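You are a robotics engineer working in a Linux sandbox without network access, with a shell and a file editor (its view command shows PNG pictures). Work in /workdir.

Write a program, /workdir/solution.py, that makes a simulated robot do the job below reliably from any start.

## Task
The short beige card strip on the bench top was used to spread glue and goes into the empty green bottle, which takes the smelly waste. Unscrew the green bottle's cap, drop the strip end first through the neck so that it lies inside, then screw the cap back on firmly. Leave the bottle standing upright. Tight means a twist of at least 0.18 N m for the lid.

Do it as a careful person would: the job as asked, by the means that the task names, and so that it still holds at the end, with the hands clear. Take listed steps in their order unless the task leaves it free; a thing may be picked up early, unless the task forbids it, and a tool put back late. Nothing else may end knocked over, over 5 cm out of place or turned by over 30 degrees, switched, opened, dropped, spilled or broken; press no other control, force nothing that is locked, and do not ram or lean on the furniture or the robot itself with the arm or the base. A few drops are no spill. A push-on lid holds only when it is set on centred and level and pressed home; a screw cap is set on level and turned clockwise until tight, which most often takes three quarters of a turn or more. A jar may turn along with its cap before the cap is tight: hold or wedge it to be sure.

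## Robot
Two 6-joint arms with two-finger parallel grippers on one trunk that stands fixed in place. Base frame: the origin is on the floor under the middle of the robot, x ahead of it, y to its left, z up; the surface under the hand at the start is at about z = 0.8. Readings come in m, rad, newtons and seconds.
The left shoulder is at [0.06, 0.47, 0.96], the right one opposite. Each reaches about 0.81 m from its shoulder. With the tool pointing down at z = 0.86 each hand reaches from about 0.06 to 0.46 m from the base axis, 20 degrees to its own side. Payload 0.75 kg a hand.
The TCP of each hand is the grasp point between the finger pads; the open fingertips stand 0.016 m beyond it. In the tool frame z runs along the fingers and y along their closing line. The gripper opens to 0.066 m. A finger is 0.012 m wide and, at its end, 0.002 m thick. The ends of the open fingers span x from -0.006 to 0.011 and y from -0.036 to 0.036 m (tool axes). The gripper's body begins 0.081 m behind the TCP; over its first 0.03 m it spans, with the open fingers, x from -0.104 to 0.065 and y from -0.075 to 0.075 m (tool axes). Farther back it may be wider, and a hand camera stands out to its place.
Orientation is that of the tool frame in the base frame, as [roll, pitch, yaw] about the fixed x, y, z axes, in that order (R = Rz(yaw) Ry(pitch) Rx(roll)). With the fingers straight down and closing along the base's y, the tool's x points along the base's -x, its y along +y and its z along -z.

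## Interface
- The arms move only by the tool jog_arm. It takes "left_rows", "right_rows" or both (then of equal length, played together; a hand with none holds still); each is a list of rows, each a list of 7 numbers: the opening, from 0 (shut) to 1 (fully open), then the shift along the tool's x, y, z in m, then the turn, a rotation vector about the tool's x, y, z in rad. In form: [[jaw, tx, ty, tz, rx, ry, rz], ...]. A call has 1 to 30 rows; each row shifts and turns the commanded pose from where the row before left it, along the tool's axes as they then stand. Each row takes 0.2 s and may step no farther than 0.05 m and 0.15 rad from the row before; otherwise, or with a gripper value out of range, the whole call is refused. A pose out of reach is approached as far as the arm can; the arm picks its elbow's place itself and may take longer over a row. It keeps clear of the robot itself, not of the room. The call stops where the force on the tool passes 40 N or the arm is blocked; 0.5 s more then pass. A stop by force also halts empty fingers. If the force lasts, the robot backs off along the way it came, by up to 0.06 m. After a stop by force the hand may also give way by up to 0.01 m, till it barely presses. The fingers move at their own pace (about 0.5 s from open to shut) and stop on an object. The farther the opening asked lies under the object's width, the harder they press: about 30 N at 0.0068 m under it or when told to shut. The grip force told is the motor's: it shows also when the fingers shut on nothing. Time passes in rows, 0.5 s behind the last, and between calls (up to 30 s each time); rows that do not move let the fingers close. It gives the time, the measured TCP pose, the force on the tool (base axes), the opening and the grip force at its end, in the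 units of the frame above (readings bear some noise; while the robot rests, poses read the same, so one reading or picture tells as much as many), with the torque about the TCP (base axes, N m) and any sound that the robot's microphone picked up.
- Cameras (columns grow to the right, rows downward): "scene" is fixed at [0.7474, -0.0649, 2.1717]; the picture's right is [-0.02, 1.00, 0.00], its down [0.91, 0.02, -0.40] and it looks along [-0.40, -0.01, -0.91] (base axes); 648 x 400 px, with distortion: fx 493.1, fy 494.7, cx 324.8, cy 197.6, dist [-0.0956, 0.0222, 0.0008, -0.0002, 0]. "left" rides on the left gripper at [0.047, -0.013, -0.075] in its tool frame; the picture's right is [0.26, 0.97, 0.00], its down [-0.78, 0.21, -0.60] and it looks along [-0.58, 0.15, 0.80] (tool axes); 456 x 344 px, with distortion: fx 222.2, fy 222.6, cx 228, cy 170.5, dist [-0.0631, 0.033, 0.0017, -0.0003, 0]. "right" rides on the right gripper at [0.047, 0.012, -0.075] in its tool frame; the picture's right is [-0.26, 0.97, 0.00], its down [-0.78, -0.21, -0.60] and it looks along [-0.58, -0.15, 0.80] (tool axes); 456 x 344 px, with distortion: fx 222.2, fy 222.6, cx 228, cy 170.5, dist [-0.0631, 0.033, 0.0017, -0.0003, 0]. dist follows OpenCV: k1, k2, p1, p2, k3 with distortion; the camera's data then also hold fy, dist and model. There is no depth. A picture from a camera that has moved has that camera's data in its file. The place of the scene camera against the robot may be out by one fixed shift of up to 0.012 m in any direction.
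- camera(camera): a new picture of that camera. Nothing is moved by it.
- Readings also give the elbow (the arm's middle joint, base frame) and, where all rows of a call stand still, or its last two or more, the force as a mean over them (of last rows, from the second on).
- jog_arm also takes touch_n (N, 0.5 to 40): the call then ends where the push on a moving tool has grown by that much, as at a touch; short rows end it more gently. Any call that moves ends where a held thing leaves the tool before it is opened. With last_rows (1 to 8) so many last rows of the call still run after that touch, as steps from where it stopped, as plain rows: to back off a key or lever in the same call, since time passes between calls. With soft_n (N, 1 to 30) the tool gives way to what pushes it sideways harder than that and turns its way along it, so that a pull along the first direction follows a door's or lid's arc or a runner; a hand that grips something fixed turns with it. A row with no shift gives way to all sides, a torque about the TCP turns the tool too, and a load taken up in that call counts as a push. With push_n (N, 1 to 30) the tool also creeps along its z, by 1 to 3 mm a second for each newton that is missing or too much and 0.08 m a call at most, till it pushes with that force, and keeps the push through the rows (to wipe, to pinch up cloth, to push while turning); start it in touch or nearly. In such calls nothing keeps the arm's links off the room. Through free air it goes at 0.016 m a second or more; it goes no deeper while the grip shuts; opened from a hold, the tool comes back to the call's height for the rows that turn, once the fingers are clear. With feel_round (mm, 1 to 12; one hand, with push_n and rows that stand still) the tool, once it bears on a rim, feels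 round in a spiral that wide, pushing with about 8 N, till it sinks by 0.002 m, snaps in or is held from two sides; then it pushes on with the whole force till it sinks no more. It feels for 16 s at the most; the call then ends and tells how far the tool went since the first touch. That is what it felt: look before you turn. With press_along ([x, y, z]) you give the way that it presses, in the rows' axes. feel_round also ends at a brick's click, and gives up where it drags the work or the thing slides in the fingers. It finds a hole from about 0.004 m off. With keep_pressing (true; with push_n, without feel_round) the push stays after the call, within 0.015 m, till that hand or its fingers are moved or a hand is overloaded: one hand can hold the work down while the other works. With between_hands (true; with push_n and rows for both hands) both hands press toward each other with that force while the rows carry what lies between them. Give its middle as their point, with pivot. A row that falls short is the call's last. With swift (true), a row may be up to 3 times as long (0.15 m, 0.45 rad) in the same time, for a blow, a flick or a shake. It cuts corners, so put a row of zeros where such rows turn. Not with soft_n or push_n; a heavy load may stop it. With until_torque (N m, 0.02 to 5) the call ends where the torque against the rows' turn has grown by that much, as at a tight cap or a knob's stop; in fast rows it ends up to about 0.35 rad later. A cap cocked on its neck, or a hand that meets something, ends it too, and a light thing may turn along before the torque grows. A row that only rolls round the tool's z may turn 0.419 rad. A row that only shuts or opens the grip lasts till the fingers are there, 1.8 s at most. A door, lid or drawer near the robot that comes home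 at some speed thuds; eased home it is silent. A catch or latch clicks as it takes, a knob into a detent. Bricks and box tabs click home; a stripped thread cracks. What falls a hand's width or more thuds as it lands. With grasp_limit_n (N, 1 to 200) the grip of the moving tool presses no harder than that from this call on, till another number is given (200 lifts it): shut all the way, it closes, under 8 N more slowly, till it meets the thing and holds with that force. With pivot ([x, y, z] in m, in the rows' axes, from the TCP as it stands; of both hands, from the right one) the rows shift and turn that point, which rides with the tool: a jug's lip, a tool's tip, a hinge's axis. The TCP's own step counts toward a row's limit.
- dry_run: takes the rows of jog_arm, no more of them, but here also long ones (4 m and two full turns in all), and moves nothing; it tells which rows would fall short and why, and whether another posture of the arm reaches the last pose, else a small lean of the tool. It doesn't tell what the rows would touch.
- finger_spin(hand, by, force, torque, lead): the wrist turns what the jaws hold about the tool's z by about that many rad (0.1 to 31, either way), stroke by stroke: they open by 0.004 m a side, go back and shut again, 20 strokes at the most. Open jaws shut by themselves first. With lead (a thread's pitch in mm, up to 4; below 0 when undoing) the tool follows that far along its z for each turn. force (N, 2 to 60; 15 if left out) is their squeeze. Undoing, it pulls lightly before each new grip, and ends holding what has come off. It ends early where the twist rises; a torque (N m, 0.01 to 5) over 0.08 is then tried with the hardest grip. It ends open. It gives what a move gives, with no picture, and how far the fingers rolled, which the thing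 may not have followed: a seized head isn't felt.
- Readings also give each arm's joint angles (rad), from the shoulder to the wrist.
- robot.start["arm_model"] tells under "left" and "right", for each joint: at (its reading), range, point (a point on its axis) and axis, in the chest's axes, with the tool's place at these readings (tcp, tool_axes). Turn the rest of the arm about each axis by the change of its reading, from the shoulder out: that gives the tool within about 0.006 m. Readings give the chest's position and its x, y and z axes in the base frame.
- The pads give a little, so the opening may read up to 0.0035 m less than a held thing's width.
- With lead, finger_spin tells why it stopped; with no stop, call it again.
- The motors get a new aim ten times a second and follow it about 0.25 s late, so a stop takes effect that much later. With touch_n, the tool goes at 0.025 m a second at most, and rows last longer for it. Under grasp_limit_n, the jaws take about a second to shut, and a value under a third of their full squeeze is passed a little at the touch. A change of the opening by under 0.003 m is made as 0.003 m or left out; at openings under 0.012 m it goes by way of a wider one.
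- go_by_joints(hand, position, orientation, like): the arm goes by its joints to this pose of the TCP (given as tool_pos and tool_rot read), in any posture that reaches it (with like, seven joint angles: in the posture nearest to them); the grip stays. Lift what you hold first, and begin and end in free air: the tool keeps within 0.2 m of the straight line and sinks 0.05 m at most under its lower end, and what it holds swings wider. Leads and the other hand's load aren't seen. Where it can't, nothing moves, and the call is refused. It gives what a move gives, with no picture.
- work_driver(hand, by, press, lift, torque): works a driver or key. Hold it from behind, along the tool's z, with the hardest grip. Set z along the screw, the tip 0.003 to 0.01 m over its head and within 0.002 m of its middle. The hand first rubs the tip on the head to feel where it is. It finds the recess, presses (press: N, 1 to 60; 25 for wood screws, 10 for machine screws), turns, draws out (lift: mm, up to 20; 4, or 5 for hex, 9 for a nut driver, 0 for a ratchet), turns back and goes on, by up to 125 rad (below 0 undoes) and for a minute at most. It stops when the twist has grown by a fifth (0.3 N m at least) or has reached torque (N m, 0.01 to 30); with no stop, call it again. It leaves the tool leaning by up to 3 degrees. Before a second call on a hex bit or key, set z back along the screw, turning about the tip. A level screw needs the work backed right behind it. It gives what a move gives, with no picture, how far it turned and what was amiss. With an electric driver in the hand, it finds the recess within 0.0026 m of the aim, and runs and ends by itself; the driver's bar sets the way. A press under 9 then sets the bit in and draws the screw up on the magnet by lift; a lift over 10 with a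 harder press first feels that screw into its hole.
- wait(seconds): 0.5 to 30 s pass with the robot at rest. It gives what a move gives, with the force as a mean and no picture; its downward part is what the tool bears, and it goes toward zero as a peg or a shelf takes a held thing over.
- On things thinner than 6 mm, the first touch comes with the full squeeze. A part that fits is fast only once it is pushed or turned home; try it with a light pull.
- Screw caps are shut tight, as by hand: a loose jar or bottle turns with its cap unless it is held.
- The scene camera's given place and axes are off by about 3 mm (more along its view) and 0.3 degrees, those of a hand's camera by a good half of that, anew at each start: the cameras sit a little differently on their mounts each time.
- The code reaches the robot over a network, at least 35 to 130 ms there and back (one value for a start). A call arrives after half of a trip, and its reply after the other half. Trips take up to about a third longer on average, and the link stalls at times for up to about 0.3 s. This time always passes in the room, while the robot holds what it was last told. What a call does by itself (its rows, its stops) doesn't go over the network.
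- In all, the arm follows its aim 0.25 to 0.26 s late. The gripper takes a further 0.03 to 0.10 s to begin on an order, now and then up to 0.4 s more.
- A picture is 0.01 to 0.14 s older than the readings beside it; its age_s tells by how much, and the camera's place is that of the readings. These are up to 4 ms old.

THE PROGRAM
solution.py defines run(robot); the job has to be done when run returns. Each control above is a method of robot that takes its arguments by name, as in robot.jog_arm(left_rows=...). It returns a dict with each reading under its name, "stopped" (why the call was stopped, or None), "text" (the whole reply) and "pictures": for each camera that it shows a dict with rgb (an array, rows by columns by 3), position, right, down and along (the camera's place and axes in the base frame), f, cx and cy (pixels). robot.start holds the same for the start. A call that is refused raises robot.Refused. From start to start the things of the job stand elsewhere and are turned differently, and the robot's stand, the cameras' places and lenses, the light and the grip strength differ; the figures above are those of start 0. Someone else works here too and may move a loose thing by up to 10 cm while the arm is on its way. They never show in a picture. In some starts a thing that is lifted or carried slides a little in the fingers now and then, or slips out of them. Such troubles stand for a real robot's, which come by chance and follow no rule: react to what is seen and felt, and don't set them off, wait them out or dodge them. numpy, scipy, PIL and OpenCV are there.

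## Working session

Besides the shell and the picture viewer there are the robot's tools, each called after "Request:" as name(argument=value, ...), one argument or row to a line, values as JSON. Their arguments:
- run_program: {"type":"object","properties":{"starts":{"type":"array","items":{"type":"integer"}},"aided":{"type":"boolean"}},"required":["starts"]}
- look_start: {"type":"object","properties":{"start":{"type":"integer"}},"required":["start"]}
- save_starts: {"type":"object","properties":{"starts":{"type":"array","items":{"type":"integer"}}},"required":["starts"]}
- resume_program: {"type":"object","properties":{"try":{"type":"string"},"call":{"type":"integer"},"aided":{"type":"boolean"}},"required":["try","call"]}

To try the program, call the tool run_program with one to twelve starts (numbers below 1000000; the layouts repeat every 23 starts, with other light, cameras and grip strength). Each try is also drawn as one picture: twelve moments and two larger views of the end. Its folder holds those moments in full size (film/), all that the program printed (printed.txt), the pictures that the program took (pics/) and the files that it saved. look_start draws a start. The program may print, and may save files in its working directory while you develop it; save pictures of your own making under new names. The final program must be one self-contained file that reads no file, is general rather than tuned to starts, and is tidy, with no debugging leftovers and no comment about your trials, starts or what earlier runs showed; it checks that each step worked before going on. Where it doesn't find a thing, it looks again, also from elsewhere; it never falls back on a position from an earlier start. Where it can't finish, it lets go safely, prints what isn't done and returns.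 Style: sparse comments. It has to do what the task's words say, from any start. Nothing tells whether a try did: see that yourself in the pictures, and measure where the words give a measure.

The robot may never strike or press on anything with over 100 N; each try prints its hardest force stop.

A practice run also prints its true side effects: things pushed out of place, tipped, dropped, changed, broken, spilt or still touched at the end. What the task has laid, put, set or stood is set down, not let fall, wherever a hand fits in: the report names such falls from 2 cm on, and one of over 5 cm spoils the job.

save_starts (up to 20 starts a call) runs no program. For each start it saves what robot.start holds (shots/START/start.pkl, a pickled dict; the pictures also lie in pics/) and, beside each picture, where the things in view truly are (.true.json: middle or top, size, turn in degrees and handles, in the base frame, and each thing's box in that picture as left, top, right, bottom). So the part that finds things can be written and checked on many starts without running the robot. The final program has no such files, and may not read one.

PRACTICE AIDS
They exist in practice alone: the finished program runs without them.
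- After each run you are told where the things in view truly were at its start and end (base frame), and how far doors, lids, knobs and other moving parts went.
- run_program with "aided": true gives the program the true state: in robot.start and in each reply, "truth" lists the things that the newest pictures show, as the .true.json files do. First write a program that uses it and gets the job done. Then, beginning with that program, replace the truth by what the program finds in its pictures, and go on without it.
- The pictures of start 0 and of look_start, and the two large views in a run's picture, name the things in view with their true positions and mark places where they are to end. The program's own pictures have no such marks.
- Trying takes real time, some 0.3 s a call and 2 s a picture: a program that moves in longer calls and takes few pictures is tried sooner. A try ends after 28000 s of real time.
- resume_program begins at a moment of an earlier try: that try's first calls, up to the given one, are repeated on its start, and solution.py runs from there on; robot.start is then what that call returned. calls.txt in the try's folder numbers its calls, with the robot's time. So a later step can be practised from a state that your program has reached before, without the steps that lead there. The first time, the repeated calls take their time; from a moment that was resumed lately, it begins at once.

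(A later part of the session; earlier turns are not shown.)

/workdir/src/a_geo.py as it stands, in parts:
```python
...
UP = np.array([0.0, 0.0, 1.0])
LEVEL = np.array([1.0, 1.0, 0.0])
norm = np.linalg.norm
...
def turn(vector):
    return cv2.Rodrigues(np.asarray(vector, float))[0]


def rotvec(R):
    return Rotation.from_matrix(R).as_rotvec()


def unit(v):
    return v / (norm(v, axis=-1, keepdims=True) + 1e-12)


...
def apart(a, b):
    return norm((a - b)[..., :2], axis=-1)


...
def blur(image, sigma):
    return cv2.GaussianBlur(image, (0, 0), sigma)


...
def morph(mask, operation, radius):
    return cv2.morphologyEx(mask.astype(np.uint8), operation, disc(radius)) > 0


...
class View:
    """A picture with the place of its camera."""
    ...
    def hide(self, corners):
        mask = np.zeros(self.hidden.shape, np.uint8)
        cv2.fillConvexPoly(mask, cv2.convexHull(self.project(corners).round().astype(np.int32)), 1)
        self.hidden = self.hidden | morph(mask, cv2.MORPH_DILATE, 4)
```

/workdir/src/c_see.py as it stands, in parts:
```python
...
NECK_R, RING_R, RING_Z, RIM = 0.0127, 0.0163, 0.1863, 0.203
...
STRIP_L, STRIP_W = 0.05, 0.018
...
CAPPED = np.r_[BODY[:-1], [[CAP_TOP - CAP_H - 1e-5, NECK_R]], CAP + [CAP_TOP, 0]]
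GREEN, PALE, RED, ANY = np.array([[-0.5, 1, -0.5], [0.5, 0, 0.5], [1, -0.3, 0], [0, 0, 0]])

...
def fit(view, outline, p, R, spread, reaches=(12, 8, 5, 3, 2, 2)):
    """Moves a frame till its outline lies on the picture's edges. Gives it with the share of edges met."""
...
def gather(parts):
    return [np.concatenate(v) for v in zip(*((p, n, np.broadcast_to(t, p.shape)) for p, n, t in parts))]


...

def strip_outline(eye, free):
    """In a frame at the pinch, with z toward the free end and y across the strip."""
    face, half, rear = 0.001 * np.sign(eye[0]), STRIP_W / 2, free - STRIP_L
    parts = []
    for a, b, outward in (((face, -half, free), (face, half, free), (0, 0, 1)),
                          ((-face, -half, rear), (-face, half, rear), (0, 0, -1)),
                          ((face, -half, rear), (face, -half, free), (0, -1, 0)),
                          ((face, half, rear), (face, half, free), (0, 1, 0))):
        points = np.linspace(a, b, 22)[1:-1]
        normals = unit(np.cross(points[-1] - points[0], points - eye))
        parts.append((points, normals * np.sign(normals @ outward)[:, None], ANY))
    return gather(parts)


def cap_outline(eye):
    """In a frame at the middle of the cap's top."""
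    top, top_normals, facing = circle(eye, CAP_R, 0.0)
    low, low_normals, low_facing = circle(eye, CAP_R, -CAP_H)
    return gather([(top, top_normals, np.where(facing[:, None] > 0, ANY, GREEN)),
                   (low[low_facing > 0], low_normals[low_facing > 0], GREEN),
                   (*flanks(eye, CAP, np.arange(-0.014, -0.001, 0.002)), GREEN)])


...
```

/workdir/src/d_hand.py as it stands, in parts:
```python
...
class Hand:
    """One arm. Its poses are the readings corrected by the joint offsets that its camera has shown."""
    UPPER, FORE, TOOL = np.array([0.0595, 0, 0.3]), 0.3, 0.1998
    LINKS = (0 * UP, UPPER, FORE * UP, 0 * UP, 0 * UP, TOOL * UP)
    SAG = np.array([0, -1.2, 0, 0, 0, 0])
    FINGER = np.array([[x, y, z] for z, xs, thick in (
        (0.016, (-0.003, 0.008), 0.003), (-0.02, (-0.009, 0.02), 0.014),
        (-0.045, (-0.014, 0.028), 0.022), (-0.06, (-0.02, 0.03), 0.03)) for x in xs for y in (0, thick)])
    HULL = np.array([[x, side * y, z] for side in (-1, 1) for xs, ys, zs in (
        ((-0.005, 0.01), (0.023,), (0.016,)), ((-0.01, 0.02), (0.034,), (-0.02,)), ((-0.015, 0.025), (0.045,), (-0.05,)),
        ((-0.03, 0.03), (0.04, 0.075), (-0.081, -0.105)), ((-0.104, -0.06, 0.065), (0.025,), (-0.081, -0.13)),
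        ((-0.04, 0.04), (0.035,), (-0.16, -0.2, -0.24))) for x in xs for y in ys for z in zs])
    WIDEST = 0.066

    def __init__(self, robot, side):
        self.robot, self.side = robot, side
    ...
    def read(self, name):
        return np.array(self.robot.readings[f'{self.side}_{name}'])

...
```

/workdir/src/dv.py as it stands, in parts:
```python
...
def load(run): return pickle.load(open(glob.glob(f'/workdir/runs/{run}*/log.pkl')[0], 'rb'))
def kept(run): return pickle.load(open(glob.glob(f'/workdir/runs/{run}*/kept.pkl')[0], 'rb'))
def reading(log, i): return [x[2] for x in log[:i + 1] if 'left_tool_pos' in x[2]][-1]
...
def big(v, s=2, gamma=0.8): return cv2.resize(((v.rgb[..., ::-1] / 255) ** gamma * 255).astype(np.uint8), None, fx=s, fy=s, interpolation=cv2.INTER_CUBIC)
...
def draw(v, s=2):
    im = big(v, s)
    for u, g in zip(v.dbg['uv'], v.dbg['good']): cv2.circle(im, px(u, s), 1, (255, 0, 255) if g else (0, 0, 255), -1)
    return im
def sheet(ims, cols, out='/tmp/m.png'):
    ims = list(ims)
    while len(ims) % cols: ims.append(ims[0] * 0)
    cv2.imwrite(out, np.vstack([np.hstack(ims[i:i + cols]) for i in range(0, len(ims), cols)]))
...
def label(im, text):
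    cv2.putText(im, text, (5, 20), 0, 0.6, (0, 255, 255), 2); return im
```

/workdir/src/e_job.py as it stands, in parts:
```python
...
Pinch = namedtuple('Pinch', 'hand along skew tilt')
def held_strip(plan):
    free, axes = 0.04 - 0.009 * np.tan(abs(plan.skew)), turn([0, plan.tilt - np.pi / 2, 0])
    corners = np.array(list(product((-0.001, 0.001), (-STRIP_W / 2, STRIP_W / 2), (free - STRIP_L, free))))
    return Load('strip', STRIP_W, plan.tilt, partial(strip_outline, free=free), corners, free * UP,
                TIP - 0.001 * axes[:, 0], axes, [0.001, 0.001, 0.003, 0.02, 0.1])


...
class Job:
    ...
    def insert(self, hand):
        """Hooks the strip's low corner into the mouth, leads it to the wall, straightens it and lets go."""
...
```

```bash
cd /workdir; cat > /tmp/t13.py <<'E'
import sys,re,os; sys.path.insert(0,'/workdir/src')
from dv import *
from e_job import *
def T(o,name): return next((t for t in o.get('truth',[]) if t['name']==name),None)
def cases(pat=('02[67]*','033*')):
  for d in sorted(sum((glob.glob('/workdir/runs/'+p) for p in pat),[])):
    run=os.path.basename(d); log=pickle.load(open(d+'/log.pkl','rb')); K=pickle.load(open(d+'/kept.pkl','rb'))
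    plans=[]; cur=None
    for l in open(d+'/out.txt'):
        m=re.match(r"plan .* \('(\w+)', array\(.*\), np.float64\((.*)\), ([\d.]+)\)",l)
        if m: cur=(float(m[2]),float(m[3]))
        m=re.match(r"  #(\d+) pic",l)
        if m: plans.append((int(m[1]),cur))
    plans=dict(plans); shift=None; mouth=None
    for t,i,k in K:
        if t=='bottle':
            b=T(log[i][2],'thinner bottle')
            if b and b['tilt']==0 and norm(k['p']-k['foot']-RIM*UP)>0.16: mouth=k['foot']+RIM*k['axes'][:,2]; shift=mouth-np.r_[b['centre'][:2],1.003]
        if t=='load' and k['name']=='strip':
            side=list(log[i][2]['pictures'])[0]
            v=View(log[i][2]['pictures'][side]); v.p,v.R,v.hidden=k['p'],k['R'],k['hidden']
            skew,tilt=plans[i]
            yield dict(run=run,i=i,side=side,view=v,pose=k['pose'],load=held_strip(Pinch(None,None,skew,tilt)),skew=skew,true=T(log[i][2],'card strip'),shift=shift,mouth=mouth,gap=reading(log,i)[side+'_finger_gap'])
if __name__=='__main__':
  C=list(cases()); pickle.dump(C,open('/tmp/cases.pkl','wb'))
  for c in C:
    p,R=c['pose']; L=c['load']
    if c['true'] is None or c['mouth'] is None or apart(p,c['mouth'])>0.04 or p[2]<1.02: continue
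    A=R@L.R; centre=p+R@L.p+A@(L.tip-0.025*UP)
    e=np.array(c['true']['centre'])+c['shift']-centre
    ahead=unit(R[:,2]*LEVEL); across=np.cross(ahead,UP)*(1 if c['side']=='left' else -1)
    print(c['run'],c['i'],c['side'][0],c['skew'],L.tilt,'true-nominal load frame',(A.T@e*1e3).round(1),'across %.1f ahead %.1f z %.1f'%(e@across*1e3,e@ahead*1e3,e[2]*1e3),'tilt',c['true']['tilt'],'nominal',round(np.degrees(np.arccos(A[2,0]))))
E
python3 /tmp/t13.py
```

```text
026_start12 110 r -0.15 0.4 true-nominal load frame [2.8 1.7 2. ] across -1.8 ahead 3.2 z -1.0 tilt 92 nominal 90
026_start12 113 r -0.15 0.4 true-nominal load frame [2.  1.9 2.1] across -2.2 ahead 2.5 z -0.9 tilt 92 nominal 90
026_start12 117 r -0.15 0.4 true-nominal load frame [2.1 0.8 2. ] across -0.8 ahead 2.1 z -2.0 tilt 92 nominal 90
026_start20 81 r 0.3 0.52 true-nominal load frame [1.2 0.3 0.8] across -0.3 ahead 1.4 z -0.6 tilt 95 nominal 90
026_start20 84 r 0.3 0.52 true-nominal load frame [1.5 0.4 0.7] across -0.3 ahead 1.6 z -0.4 tilt 95 nominal 90
026_start20 88 r 0.3 0.52 true-nominal load frame [1.8 0.3 1. ] across -0.3 ahead 1.8 z -1.0 tilt 96 nominal 90
027_start11 98 r 0.0 0.52 true-nominal load frame [ 2.7  1.  -0.4] across 0.1 ahead 2.8 z 0.8 tilt 90 nominal 90
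027_start11 101 r 0.0 0.52 true-nominal load frame [ 2.3  1.1 -0.3] across -0.2 ahead 2.4 z 0.8 tilt 90 nominal 90
027_start11 105 r 0.0 0.52 true-nominal load frame [ 2.1 -0.1 -1.2] across 0.1 ahead 2.1 z 1.2 tilt 90 nominal 90
027_start13 107 r 0.0 0.4 true-nominal load frame [ 4.2 -0.2 -1.4] across 1.7 ahead 3.9 z 1.1 tilt 91 nominal 89
027_start13 110 r 0.0 0.4 true-nominal load frame [ 4.7  0.4 -1.4] across 1.2 ahead 4.6 z 1.4 tilt 90 nominal 90
027_start13 114 r 0.0 0.4 true-nominal load frame [ 4.6  1.7 -1.8] across -1.7 ahead 4.6 z 1.8 tilt 91 nominal 90
027_start21 166 l -0.45 0.52 true-nominal load frame [ 2.1 -1.3 -0.3] across -0.4 ahead 2.3 z 0.9 tilt 90 nominal 90
027_start21 169 l -0.45 0.52 true-nominal load frame [ 2.  -1.3 -1.6] across 0.2 ahead 2.0 z 2.0 tilt 90 nominal 90
027_start21 173 l -0.45 0.52 true-nominal load frame [ 1.9  0.1 -1. ] across 0.1 ahead 1.9 z 1.0 tilt 91 nominal 90
027_start6 163 r 0.45 0.52 true-nominal load frame [ 8.8 -0.5  4.3] across 0.7 ahead 9.0 z -4.0 tilt 93 nominal 90
027_start6 166 r 0.45 0.52 true-nominal load frame [14.8  0.1  2.1] across 2.8 ahead 14.6 z -1.8 tilt 119 nominal 90
027_start7 120 r -0.15 0.4 true-nominal load frame [ 0.5 -0.7  0. ] across 0.7 ahead 0.4 z -0.3 tilt 91 nominal 90
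027_start7 123 r -0.15 0.4 true-nominal load frame [ 0.6 -0.4  0.3] across 0.3 ahead 0.6 z -0.5 tilt 91 nominal 90
027_start7 127 r -0.15 0.4 true-nominal load frame [ 0.2 -2.8  2.1] across 2.8 ahead 0.2 z -2.1 tilt 92 nominal 90
027_start8 105 l 0.15 0.52 true-nominal load frame [ 4.6 -0.1 -2.9] across 2.5 ahead 4.1 z 2.6 tilt 96 nominal 90
027_start8 108 l 0.15 0.52 true-nominal load frame [ 5.7  0.  -3.5] across 3.2 ahead 5.1 z 3.0 tilt 96 nominal 90
027_start8 112 l 0.15 0.52 true-nominal load frame [ 5.1 -1.  -3.7] across -1.0 ahead 5.1 z 3.7 tilt 95 nominal 90
033_start23 85 r 0.0 0.52 true-nominal load frame [2.1 0.2 1.2] across -0.1 ahead 2.2 z -0.9 tilt 90 nominal 90
033_start23 89 r 0.0 0.52 true-nominal load frame [ 2.7 -0.   1.3] across 0.1 ahead 2.8 z -1.2 tilt 90 nominal 90
033_start23 93 r 0.0 0.52 true-nominal load frame [ 2.2 -0.4  2. ] across 0.4 ahead 2.2 z -2.0 tilt 90 nominal 90
033_start24 86 r 0.45 0.66 true-nominal load frame [-3.8 -0.5  4.8] across -3.1 ahead -3.0 z -4.4 tilt 89 nominal 90
033_start24 116 r -0.45 0.52 true-nominal load frame [-3.5 -0.5  2.2] across -1.6 ahead -3.1 z -2.2 tilt 94 nominal 90
033_start24 121 r -0.45 0.52 true-nominal load frame [-3.1 -0.9  1.4] across -0.7 ahead -3.0 z -1.6 tilt 93 nominal 90
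033_start24 125 r -0.45 0.52 true-nominal load frame [-2.5 -3.2  2.4] across 3.2 ahead -2.5 z -2.4 tilt 95 nominal 90
033_start25 84 r 0.0 0.52 true-nominal load frame [ 7.3  0.1 -0.7] across 2.2 ahead 7.0 z 0.7 tilt 91 nominal 90
033_start25 92 r 0.0 0.52 true-nominal load frame [ 7.5  0.3 -0.7] across 2.0 ahead 7.2 z 0.8 tilt 91 nominal 90
033_start27 71 r -0.15 0.52 true-nominal load frame [-0.8 -1.  -3.9] across 2.4 ahead -1.5 z 2.9 tilt 91 nominal 90
033_start27 75 r -0.15 0.52 true-nominal load frame [-0.2 -1.  -3.4] across 2.3 ahead -0.9 z 2.5 tilt 90 nominal 90
033_start27 79 r -0.15 0.52 true-nominal load frame [-1.2 -1.7 -2.9] across 1.7 ahead -1.2 z 2.9 tilt 90 nominal 90
033_start28 91 r 0.0 0.66 true-nominal load frame [ 5.3  1.5 -3. ] across 2.0 ahead 4.9 z 3.3 tilt 93 nominal 90
033_start28 95 r 0.0 0.66 true-nominal load frame [ 5.4  1.9 -3.7] across 2.0 ahead 5.0 z 4.2 tilt 93 nominal 90
033_start28 126 r 0.0 0.66 true-nominal load frame [ 5.3  2.6 -6.9] across 2.8 ahead 4.6 z 7.3 tilt 92 nominal 90
033_start28 130 r 0.0 0.66 true-nominal load frame [ 4.8  2.8 -6.4] across 2.2 ahead 4.2 z 6.9 tilt 93 nominal 90
033_start28 164 l 0.0 0.66 true-nominal load frame [ 1.6 -1.2  4. ] across -2.2 ahead 2.6 z -2.9 tilt 88 nominal 90
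033_start28 169 l 0.0 0.66 true-nominal load frame [ 1.7 -1.3  3.6] across -2.1 ahead 2.6 z -2.6 tilt 88 nominal 90
033_start28 173 l 0.0 0.66 true-nominal load frame [1.5 0.6 3.3] across 0.6 ahead 1.5 z -3.3 tilt 88 nominal 90
033_start31 136 l 0.45 0.52 true-nominal load frame [ 1. -2.  0.] across -1.4 ahead 1.5 z 0.9 tilt 90 nominal 90
033_start31 140 l 0.45 0.52 true-nominal load frame [ 1.  -1.7  0.5] across -1.4 ahead 1.5 z 0.3 tilt 90 nominal 90
033_start31 144 l 0.45 0.52 true-nominal load frame [ 0.1 -1.8 -1.2] across -1.8 ahead 0.1 z 1.2 tilt 90 nominal 90
033_start37 81 r 0.0 0.52 true-nominal load frame [ 7.8  0.8 -5.2] across 3.8 ahead 7.1 z 4.9 tilt 93 nominal 90
033_start37 85 r 0.0 0.52 true-nominal load frame [ 7.6 -0.1 -5.7] across 4.6 ahead 6.6 z 5.0 tilt 93 nominal 90
033_start37 89 r 0.0 0.52 true-nominal load frame [ 7.6  1.5 -5.5] across -1.5 ahead 7.6 z 5.5 tilt 94 nominal 90
033_start40 167 l 0.15 0.4 true-nominal load frame [ 2.5 -2.9 -1.5] across -1.3 ahead 2.8 z 2.7 tilt 96 nominal 90
033_start40 173 l 0.15 0.4 true-nominal load frame [ 2.7 -3.2 -1.6] across -1.5 ahead 3.1 z 2.9 tilt 96 nominal 90
033_start40 177 l 0.15 0.4 true-nominal load frame [ 2.8 -2.8 -2.6] across -2.8 ahead 2.8 z 2.6 tilt 97 nominal 90
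033_start41 84 r -0.3 0.66 true-nominal load frame [ 1.1  1.7 -3. ] across 0.3 ahead 1.0 z 3.4 tilt 89 nominal 90
033_start41 89 r -0.3 0.66 true-nominal load frame [ 0.1  1.8 -3.1] across -0.0 ahead 0.1 z 3.6 tilt 89 nominal 90
033_start41 93 r -0.3 0.66 true-nominal load frame [ 0.7  1.4 -4.1] across -1.4 ahead 0.7 z 4.1 tilt 90 nominal 90
033_start44 100 l 0.0 0.52 true-nominal load frame [ 1.   1.6 -6.6] across 4.7 ahead -0.2 z 5.0 tilt 90 nominal 90
033_start44 104 l 0.0 0.52 true-nominal load frame [ 0.6  1.6 -5.8] across 4.2 ahead -0.5 z 4.3 tilt 90 nominal 90
033_start44 108 l 0.0 0.52 true-nominal load frame [ 10.1   1.3 -13.2] across 1.3 ahead 10.2 z 13.1 tilt 152 nominal 90
033_start45 84 r 0.0 0.52 true-nominal load frame [ 4.6 -0.9  1.5] across 1.3 ahead 4.4 z -1.7 tilt 90 nominal 90
033_start45 91 r 0.0 0.52 true-nominal load frame [ 5.  -1.3  1.6] across 1.7 ahead 4.7 z -2.0 tilt 90 nominal 90
033_start45 123 l 0.0 0.52 true-nominal load frame [ 2.7  0.3 -2.6] across 2.2 ahead 2.2 z 2.1 tilt 93 nominal 90
033_start45 129 l 0.0 0.52 true-nominal load frame [ 2.8 -0.3 -2.7] across 1.7 ahead 2.4 z 2.5 tilt 93 nominal 90
033_start45 133 l 0.0 0.52 true-nominal load frame [ 2.8 -0.2 -2.5] across -0.2 ahead 2.8 z 2.5 tilt 93 nominal 90
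```

```bash
cd /workdir; cat > /tmp/t14.py <<'E'
import sys; sys.path.insert(0,'/workdir/src'); sys.path.insert(0,'/tmp')
from dv import *
from e_job import *
C=pickle.load(open('/tmp/cases.pkl','rb'))
def tight(v):
    f=np.log(blur(v.rgb,1.0)+8); yellow=f[...,1]-f[...,2]
    grey=yellow-np.median(yellow[v.hidden])<0.09
    return v.hidden&morph(morph(grey,cv2.MORPH_OPEN,1),cv2.MORPH_DILATE,2)
if __name__=='__main__':
  ims=[]; seen=set()
  for c in C:
    p,R=c['pose']
    if c['mouth'] is None or apart(p,c['mouth'])>0.04 or p[2]<1.02 or c['run'] in seen or c['run'][:3]!='033': continue
    seen.add(c['run']); v=c['view']; im=big(v,2)
    for m,col in ((v.hidden,(255,0,0)),(tight(v),(0,0,255))):
        cs,_=cv2.findContours(cv2.resize(m.astype(np.uint8),None,fx=2,fy=2,interpolation=0),cv2.RETR_LIST,1); cv2.drawContours(im,cs,-1,col,1)
    ims.append(label(im[150:600,250:660].copy(),c['run'][4:]+' %d %.2f'%(c['i'],c['load'].tilt)))
  sheet(ims,4)
E
python3 /tmp/t14.py
```

```text
(no output)
```

View /tmp/m.png

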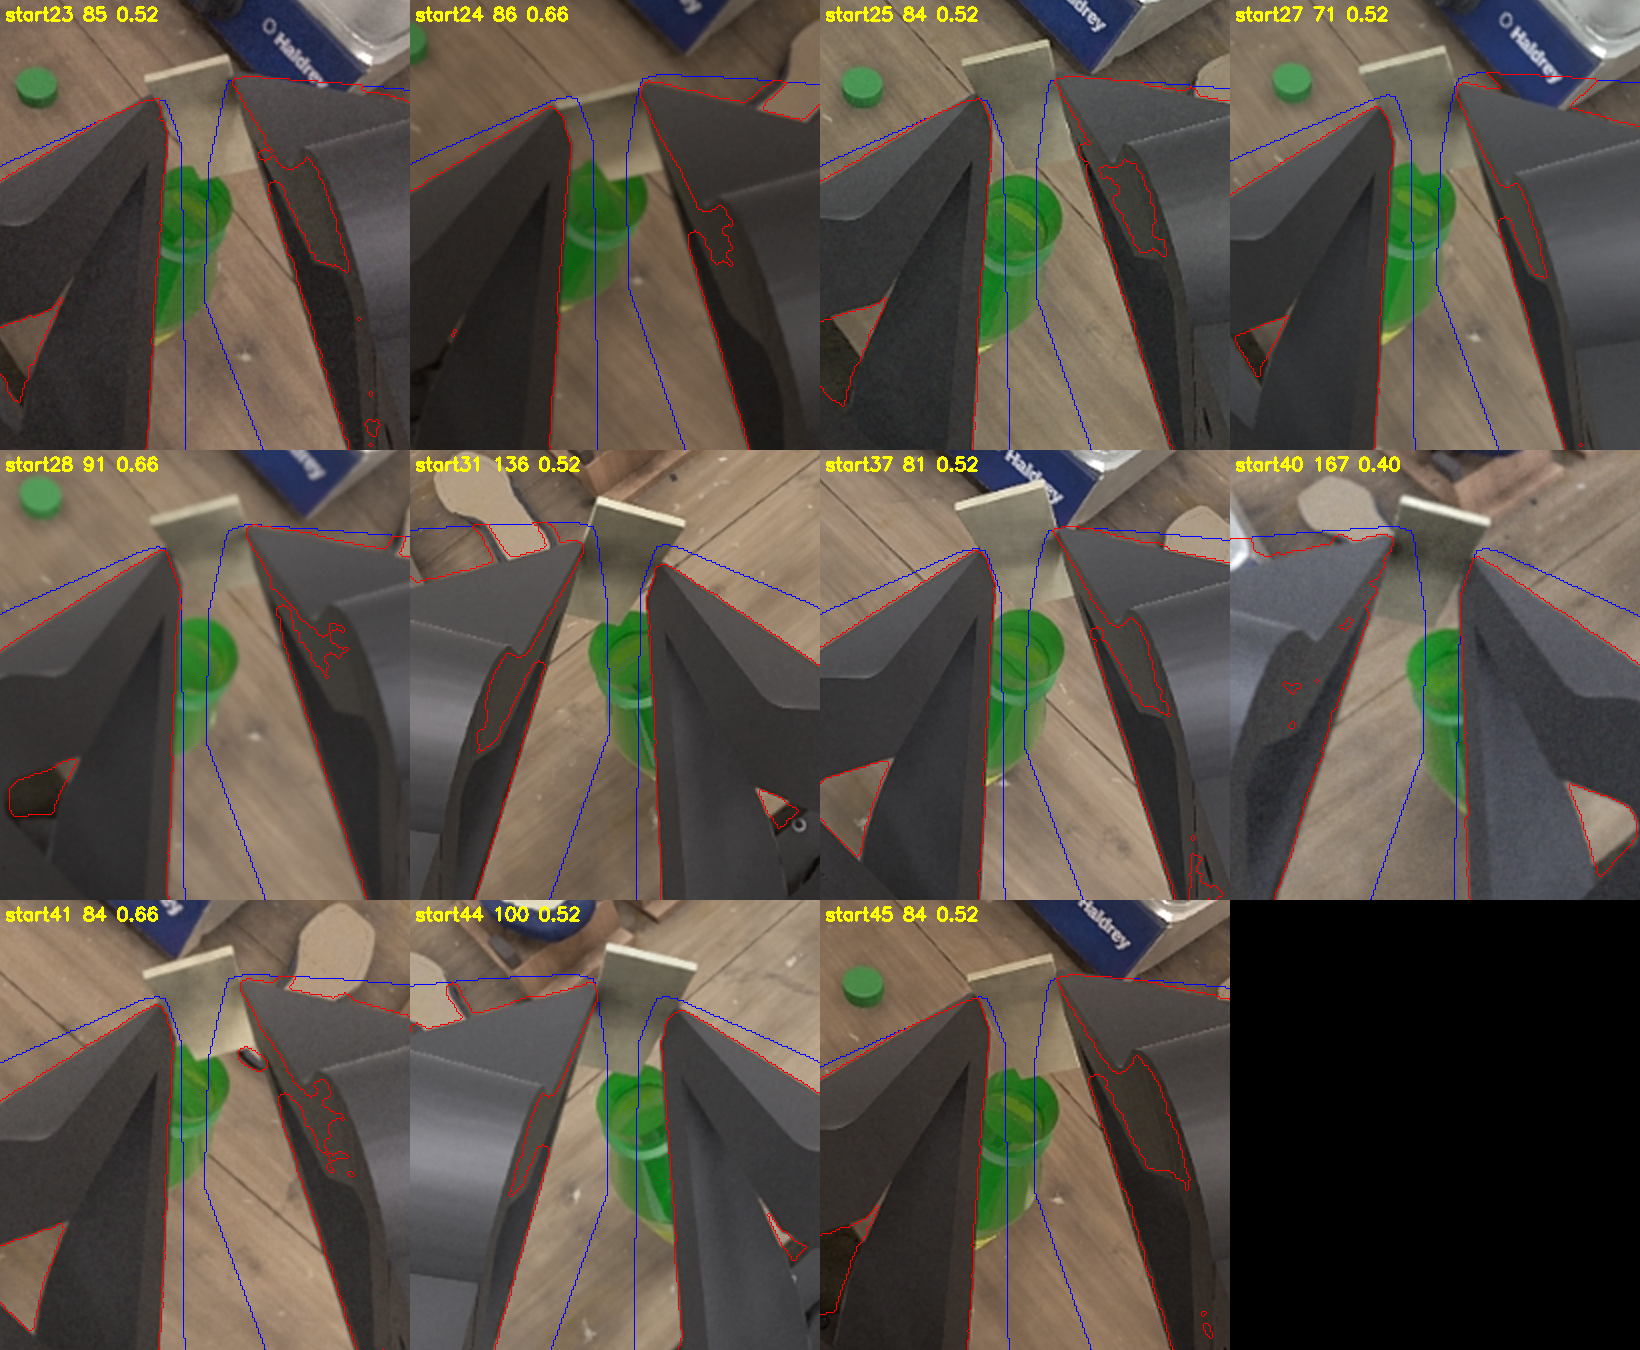

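```bash
cd /workdir; cat > /tmp/t15.py <<'E'
import sys; sys.path.insert(0,'/workdir/src'); sys.path.insert(0,'/tmp')
from dv import *
from e_job import *
from t14 import C,tight
def finger(k,sections=((0.016, (-0.003, 0.008), 0.003), (-0.02, (-0.009, 0.02), 0.014),(-0.045, (-0.014, 0.028), 0.022), (-0.06, (-0.02, 0.03), 0.03))):
    return np.array([[x,y,z] for z,xs,t in sections for x in xs for y in (k*(0.016-z),t)])
def mask(c,F):
    v=c['view']; old=v.hidden; v.hidden=np.zeros_like(old); p,R=c['pose']
    for s in (-1,1): v.hide(p+(F+[0,c['gap']/2,0])*[1,s,1]@R.T)
    m=v.hidden; v.hidden=old; return m
if __name__=='__main__':
  ims=[]; seen=set()
  for c in C:
    p,R=c['pose']
    if c['mouth'] is None or apart(p,c['mouth'])>0.04 or p[2]<1.02 or c['run'] in seen or c['run'][:3]!='033': continue
    seen.add(c['run']); v=c['view']; im=big(v,2)
    for k,col in ((0.06,(255,0,0)),(0.1,(0,0,255)),(0.14,(0,255,255))):
        m=mask(c,finger(k))
        cs,_=cv2.findContours(cv2.resize(m.astype(np.uint8),None,fx=2,fy=2,interpolation=0),cv2.RETR_LIST,1); cv2.drawContours(im,cs,-1,col,1)
    ims.append(label(im[150:600,250:660].copy(),c['run'][4:]+' %d %.2f'%(c['i'],c['load'].tilt)))
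  sheet(ims[:8],4)
E
python3 /tmp/t15.py
```

```text
(no output)
```

View /tmp/m.png

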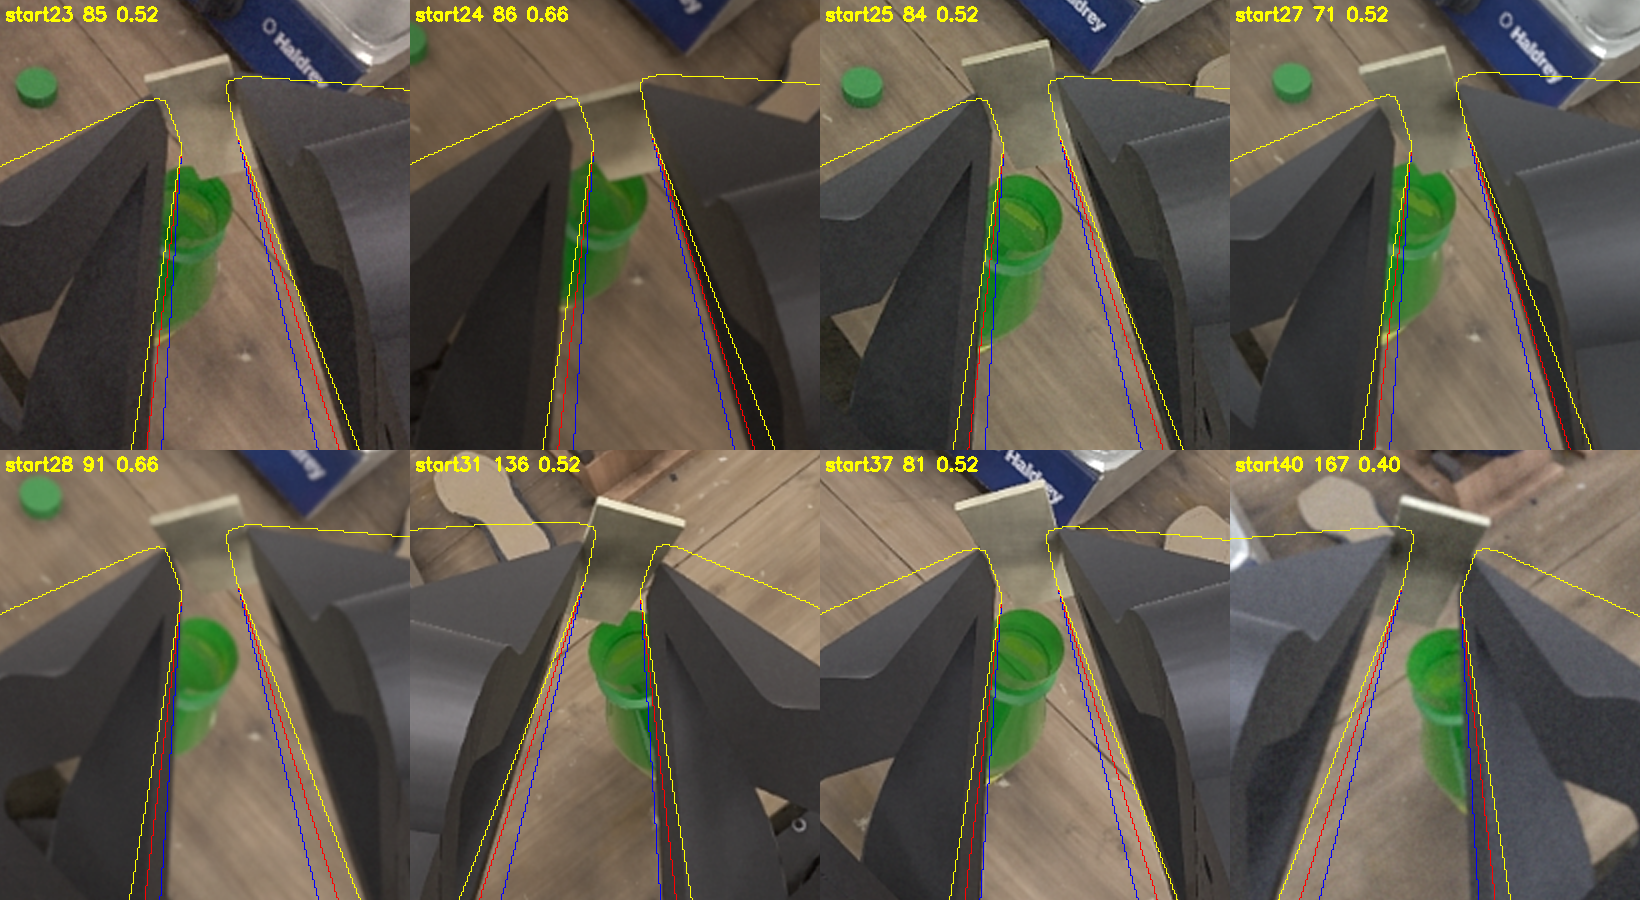

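```bash
cd /workdir/src; python3 - <<'E'
def sub(f, a, b):
    s=open(f).read(); assert s.count(a)==1,(f,a,s.count(a)); open(f,'w').write(s.replace(a,b))
def between(f, a, b, new):
    s=open(f).read(); i=s.index(a); j=s.index(b,i); open(f,'w').write(s[:i]+new+s[j:])
sub('d_hand.py',"for x in xs for y in (0, thick)])","for x in xs\n        for y in (0.05 * (0.016 - z), thick)])")
sub('c_see.py',"GREEN, PALE, RED, ANY = np.array([[-0.5, 1, -0.5], [0.5, 0, 0.5], [1, -0.3, 0], [0, 0, 0]])","GREEN, PALE, RED, ANY = np.array([[-0.5, 1, -0.5], [0.5, 0, 0.5], [1, -0.3, 0], [0, 0, 0]])")
between('c_see.py','def strip_outline','def cap_outline','''def strip_outline(eye, free):
    """In a frame at the pinch, with z toward the free end and y across the strip. The lit rear end has two edges."""
    face, half, rear = 0.001 * np.sign(eye[0]), STRIP_W / 2, free - STRIP_L
    parts = []
    for a, b, outward, tint in (((face, -half, free), (face, half, free), (0, 0, 1), RED - GREEN),
                                ((face, -half, rear), (face, half, rear), (0, 0, 1), PALE),
                                ((-face, -half, rear), (-face, half, rear), (0, 0, -1), PALE),
                                ((face, -half, rear), (face, -half, free), (0, -1, 0), ANY),
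                                ((face, half, rear), (face, half, free), (0, 1, 0), ANY)):
        points = np.linspace(a, b, int(norm(np.subtract(a, b)) / 0.001))[1:-1]
        normals = unit(np.cross(points[-1] - points[0], points - eye))
        parts.append((points, normals * np.sign(normals @ outward)[:, None], tint))
    return gather(parts)


''')
E
cat > /tmp/t16.py <<'E'
import sys; sys.path.insert(0,'/workdir/src'); sys.path.insert(0,'/tmp')
from dv import *
from e_job import *
C=pickle.load(open('/tmp/cases.pkl','rb'))
def rehide(c):
    v=c['view']; v.hidden=np.zeros_like(v.hidden); p,R=c['pose']
    for s in (-1,1): v.hide(p+(Hand.FINGER+[0,c['gap']/2,0])*[1,s,1]@R.T)
def sfit(c,spread=[0.002,0.002,0.004,0.02,0.1]):
    rehide(c); v=c['view']; p,R=c['pose']; L=c['load']; fits=[]
    for dz,pitch in product((-0.004,0,0.004),(-0.03,0.12)):
        f=fit(v,L.outline,p+R@(L.p+dz*L.R[:,2]),R@turn([0,pitch,0])@L.R,spread,(10,6,4,3,2,2)); fits.append((*f,v.dbg))
    o,A,q,v.dbg=max(fits,key=lambda f:f[2]); return o,A,q,[round(f[2],2) for f in fits]
if __name__=='__main__':
  ims=[]; n={}
  for c in C:
    p,R=c['pose']; L=c['load']
    if c['mouth'] is None or apart(p,c['mouth'])>0.04 or p[2]<1.02 or not c['true']: continue
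    key=c['run'],c['mouth'][0]; n[key]=n.get(key,0)+1
    if n[key]!=2: continue
    o,A,q,qs=sfit(c); e=np.array(c['true']['centre'])+c['shift']-(o+A@(L.tip-0.025*UP))
    ahead=unit(R[:,2]*LEVEL); across=np.cross(ahead,UP)
    print(c['run'],c['i'],(L.R.T@(R.T@(o-p)-L.p)*1e3).round(1),np.degrees(rotvec((R@L.R).T@A)).round(1),'tilt',c['true']['tilt'],round(np.degrees(np.arccos(A[2,0])),1),qs,'across %.1f ahead %.1f z %.1f'%(e@across*1e3,e@ahead*1e3,e[2]*1e3))
    ims.append(label(draw(c['view'],4)[380:740,700:1120].copy(),c['run'][4:]+' %d'%c['i']))
  sheet(ims,5)
E
python3 /tmp/t16.py
```

```text
026_start12 113 [-1.1  1.5  0.6] [-0.1  3.1  0. ] tilt 92 87.3 [np.float64(0.63), np.float64(0.97), np.float64(0.97), np.float64(0.97), np.float64(0.97), np.float64(0.97)] across 0.6 ahead 2.6 z -1.1
026_start20 84 [0.  0.4 0.3] [-0.5  6.2  0. ] tilt 95 84.3 [np.float64(0.56), np.float64(1.0), np.float64(0.99), np.float64(1.0), np.float64(0.99), np.float64(0.99)] across 0.1 ahead 0.2 z -0.4
027_start11 101 [ 0.5  1.5 -1.9] [0.3 0.4 0. ] tilt 90 89.2 [np.float64(1.0), np.float64(1.0), np.float64(1.0), np.float64(1.0), np.float64(1.0), np.float64(0.54)] across 0.0 ahead 1.8 z -1.5
027_start13 110 [ 1.2  0.6 -2.6] [-0.3  2.2 -0. ] tilt 90 88.5 [np.float64(0.99), np.float64(0.99), np.float64(0.99), np.float64(0.99), np.float64(0.31), np.float64(0.56)] across -0.2 ahead 2.9 z -1.3
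027_start21 169 [ 0.1 -1.3 -1.6] [-2.  2. -0.] tilt 90 88.3 [np.float64(0.92), np.float64(0.92), np.float64(0.95), np.float64(0.94), np.float64(0.92), np.float64(0.5)] across 0.1 ahead 1.6 z 0.1
027_start6 166 [-1.7 -0.6  4.8] [ 0.1  3.3 -0. ] tilt 119 87.1 [np.float64(0.27), np.float64(0.33), np.float64(0.4), np.float64(0.74), np.float64(0.71), np.float64(0.76)] across -4.8 ahead 15.2 z 2.7
027_start7 123 [-0.9 -0.1  0.8] [-0.5  1.8 -0. ] tilt 91 88.5 [np.float64(0.55), np.float64(0.93), np.float64(0.93), np.float64(0.93), np.float64(0.93), np.float64(0.93)] across -0.7 ahead 0.9 z 0.2
027_start8 108 [ 1.3 -0.4 -3.8] [-1.   5.9 -0. ] tilt 96 84.9 [np.float64(0.96), np.float64(0.96), np.float64(0.96), np.float64(0.96), np.float64(0.3), np.float64(0.59)] across 0.8 ahead 2.9 z -0.5
033_start23 89 [ 0.4  0.7 -1.1] [0.2 0.6 0. ] tilt 90 89.2 [np.float64(0.99), np.float64(0.97), np.float64(0.99), np.float64(0.99), np.float64(0.97), np.float64(0.62)] across 0.0 ahead 2.2 z -2.5
033_start24 121 [-1.3 -1.5  4.5] [1.  2.7 0. ] tilt 93 87.8 [np.float64(0.49), np.float64(0.51), np.float64(0.49), np.float64(0.98), np.float64(0.98), np.float64(0.98)] across -0.2 ahead -2.4 z 3.1
033_start25 92 [ 2.7  1.  -4. ] [1.2 1.1 0. ] tilt 91 88.9 [np.float64(0.99), np.float64(0.99), np.float64(0.95), np.float64(0.52), np.float64(0.38), np.float64(0.51)] across 0.1 ahead 4.7 z -3.1
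033_start27 75 [ 0.4 -1.7 -3.1] [0.  0.7 0. ] tilt 90 89.8 [np.float64(0.96), np.float64(0.95), np.float64(0.96), np.float64(0.96), np.float64(0.51), np.float64(0.49)] across 0.7 ahead -0.7 z 0.6
033_start28 95 [ 2.1  2.8 -3.6] [-0.4  4.3 -0. ] tilt 93 86.1 [np.float64(0.89), np.float64(0.89), np.float64(0.69), np.float64(0.89), np.float64(0.32), np.float64(0.55)] across -1.6 ahead 1.8 z -0.5
033_start28 130 [ 0.3 -1.4 -8.2] [ 0.6 -4.6  0. ] tilt 93 93.8 [np.float64(0.58), np.float64(0.47), np.float64(0.17), np.float64(0.5), np.float64(0.28), np.float64(0.53)] across 2.4 ahead 7.0 z 0.5
033_start28 169 [ 1.3 -1.5  5.1] [-0.6  2.1 -0. ] tilt 88 88.4 [np.float64(0.96), np.float64(0.95), np.float64(0.96), np.float64(0.96), np.float64(0.96), np.float64(0.95)] across 0.6 ahead -0.3 z 1.3
033_start31 140 [ 1.  -0.2  2.9] [ 1.9  0.3 -0.1] tilt 90 89.8 [np.float64(0.52), np.float64(0.96), np.float64(0.92), np.float64(0.99), np.float64(0.97), np.float64(0.97)] across 0.1 ahead -0.0 z 2.6
033_start37 85 [ 0.9  0.9 -6.9] [ 0.1 -5.4  0. ] tilt 93 94.8 [np.float64(0.76), np.float64(0.59), np.float64(0.38), np.float64(0.57), np.float64(0.37), np.float64(0.6)] across -2.4 ahead 7.7 z -1.5
033_start40 173 [ 0.  -2.5 -0.9] [ 0.5  6.7 -0. ] tilt 96 84.3 [np.float64(0.75), np.float64(0.78), np.float64(0.77), np.float64(0.75), np.float64(0.63), np.float64(0.75)] across -0.0 ahead 1.2 z 0.8
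033_start41 89 [ 0.9  0.7 -1.1] [ 0.6 -0.1  0. ] tilt 89 90.1 [np.float64(0.97), np.float64(0.92), np.float64(0.96), np.float64(0.96), np.float64(0.96), np.float64(0.52)] across 0.4 ahead -0.7 z 2.4
033_start44 104 [ 1.5  2.6 -4.1] [ 0.  -0.2  0. ] tilt 90 90.0 [np.float64(0.99), np.float64(0.99), np.float64(0.99), np.float64(0.55), np.float64(0.58), np.float64(0.61)] across -0.3 ahead -0.8 z 2.0
033_start45 91 [ 1.7 -0.4  0.3] [0.6 0.1 0. ] tilt 90 89.7 [np.float64(0.99), np.float64(0.99), np.float64(0.99), np.float64(0.97), np.float64(1.0), np.float64(0.52)] across -0.9 ahead 3.1 z -1.5
033_start45 129 [ 1.9  0.4 -1.3] [-0.2  3.3 -0. ] tilt 93 87.4 [np.float64(0.96), np.float64(0.96), np.float64(0.96), np.float64(0.96), np.float64(0.78), np.float64(0.52)] across -0.0 ahead 0.1 z 1.6
```

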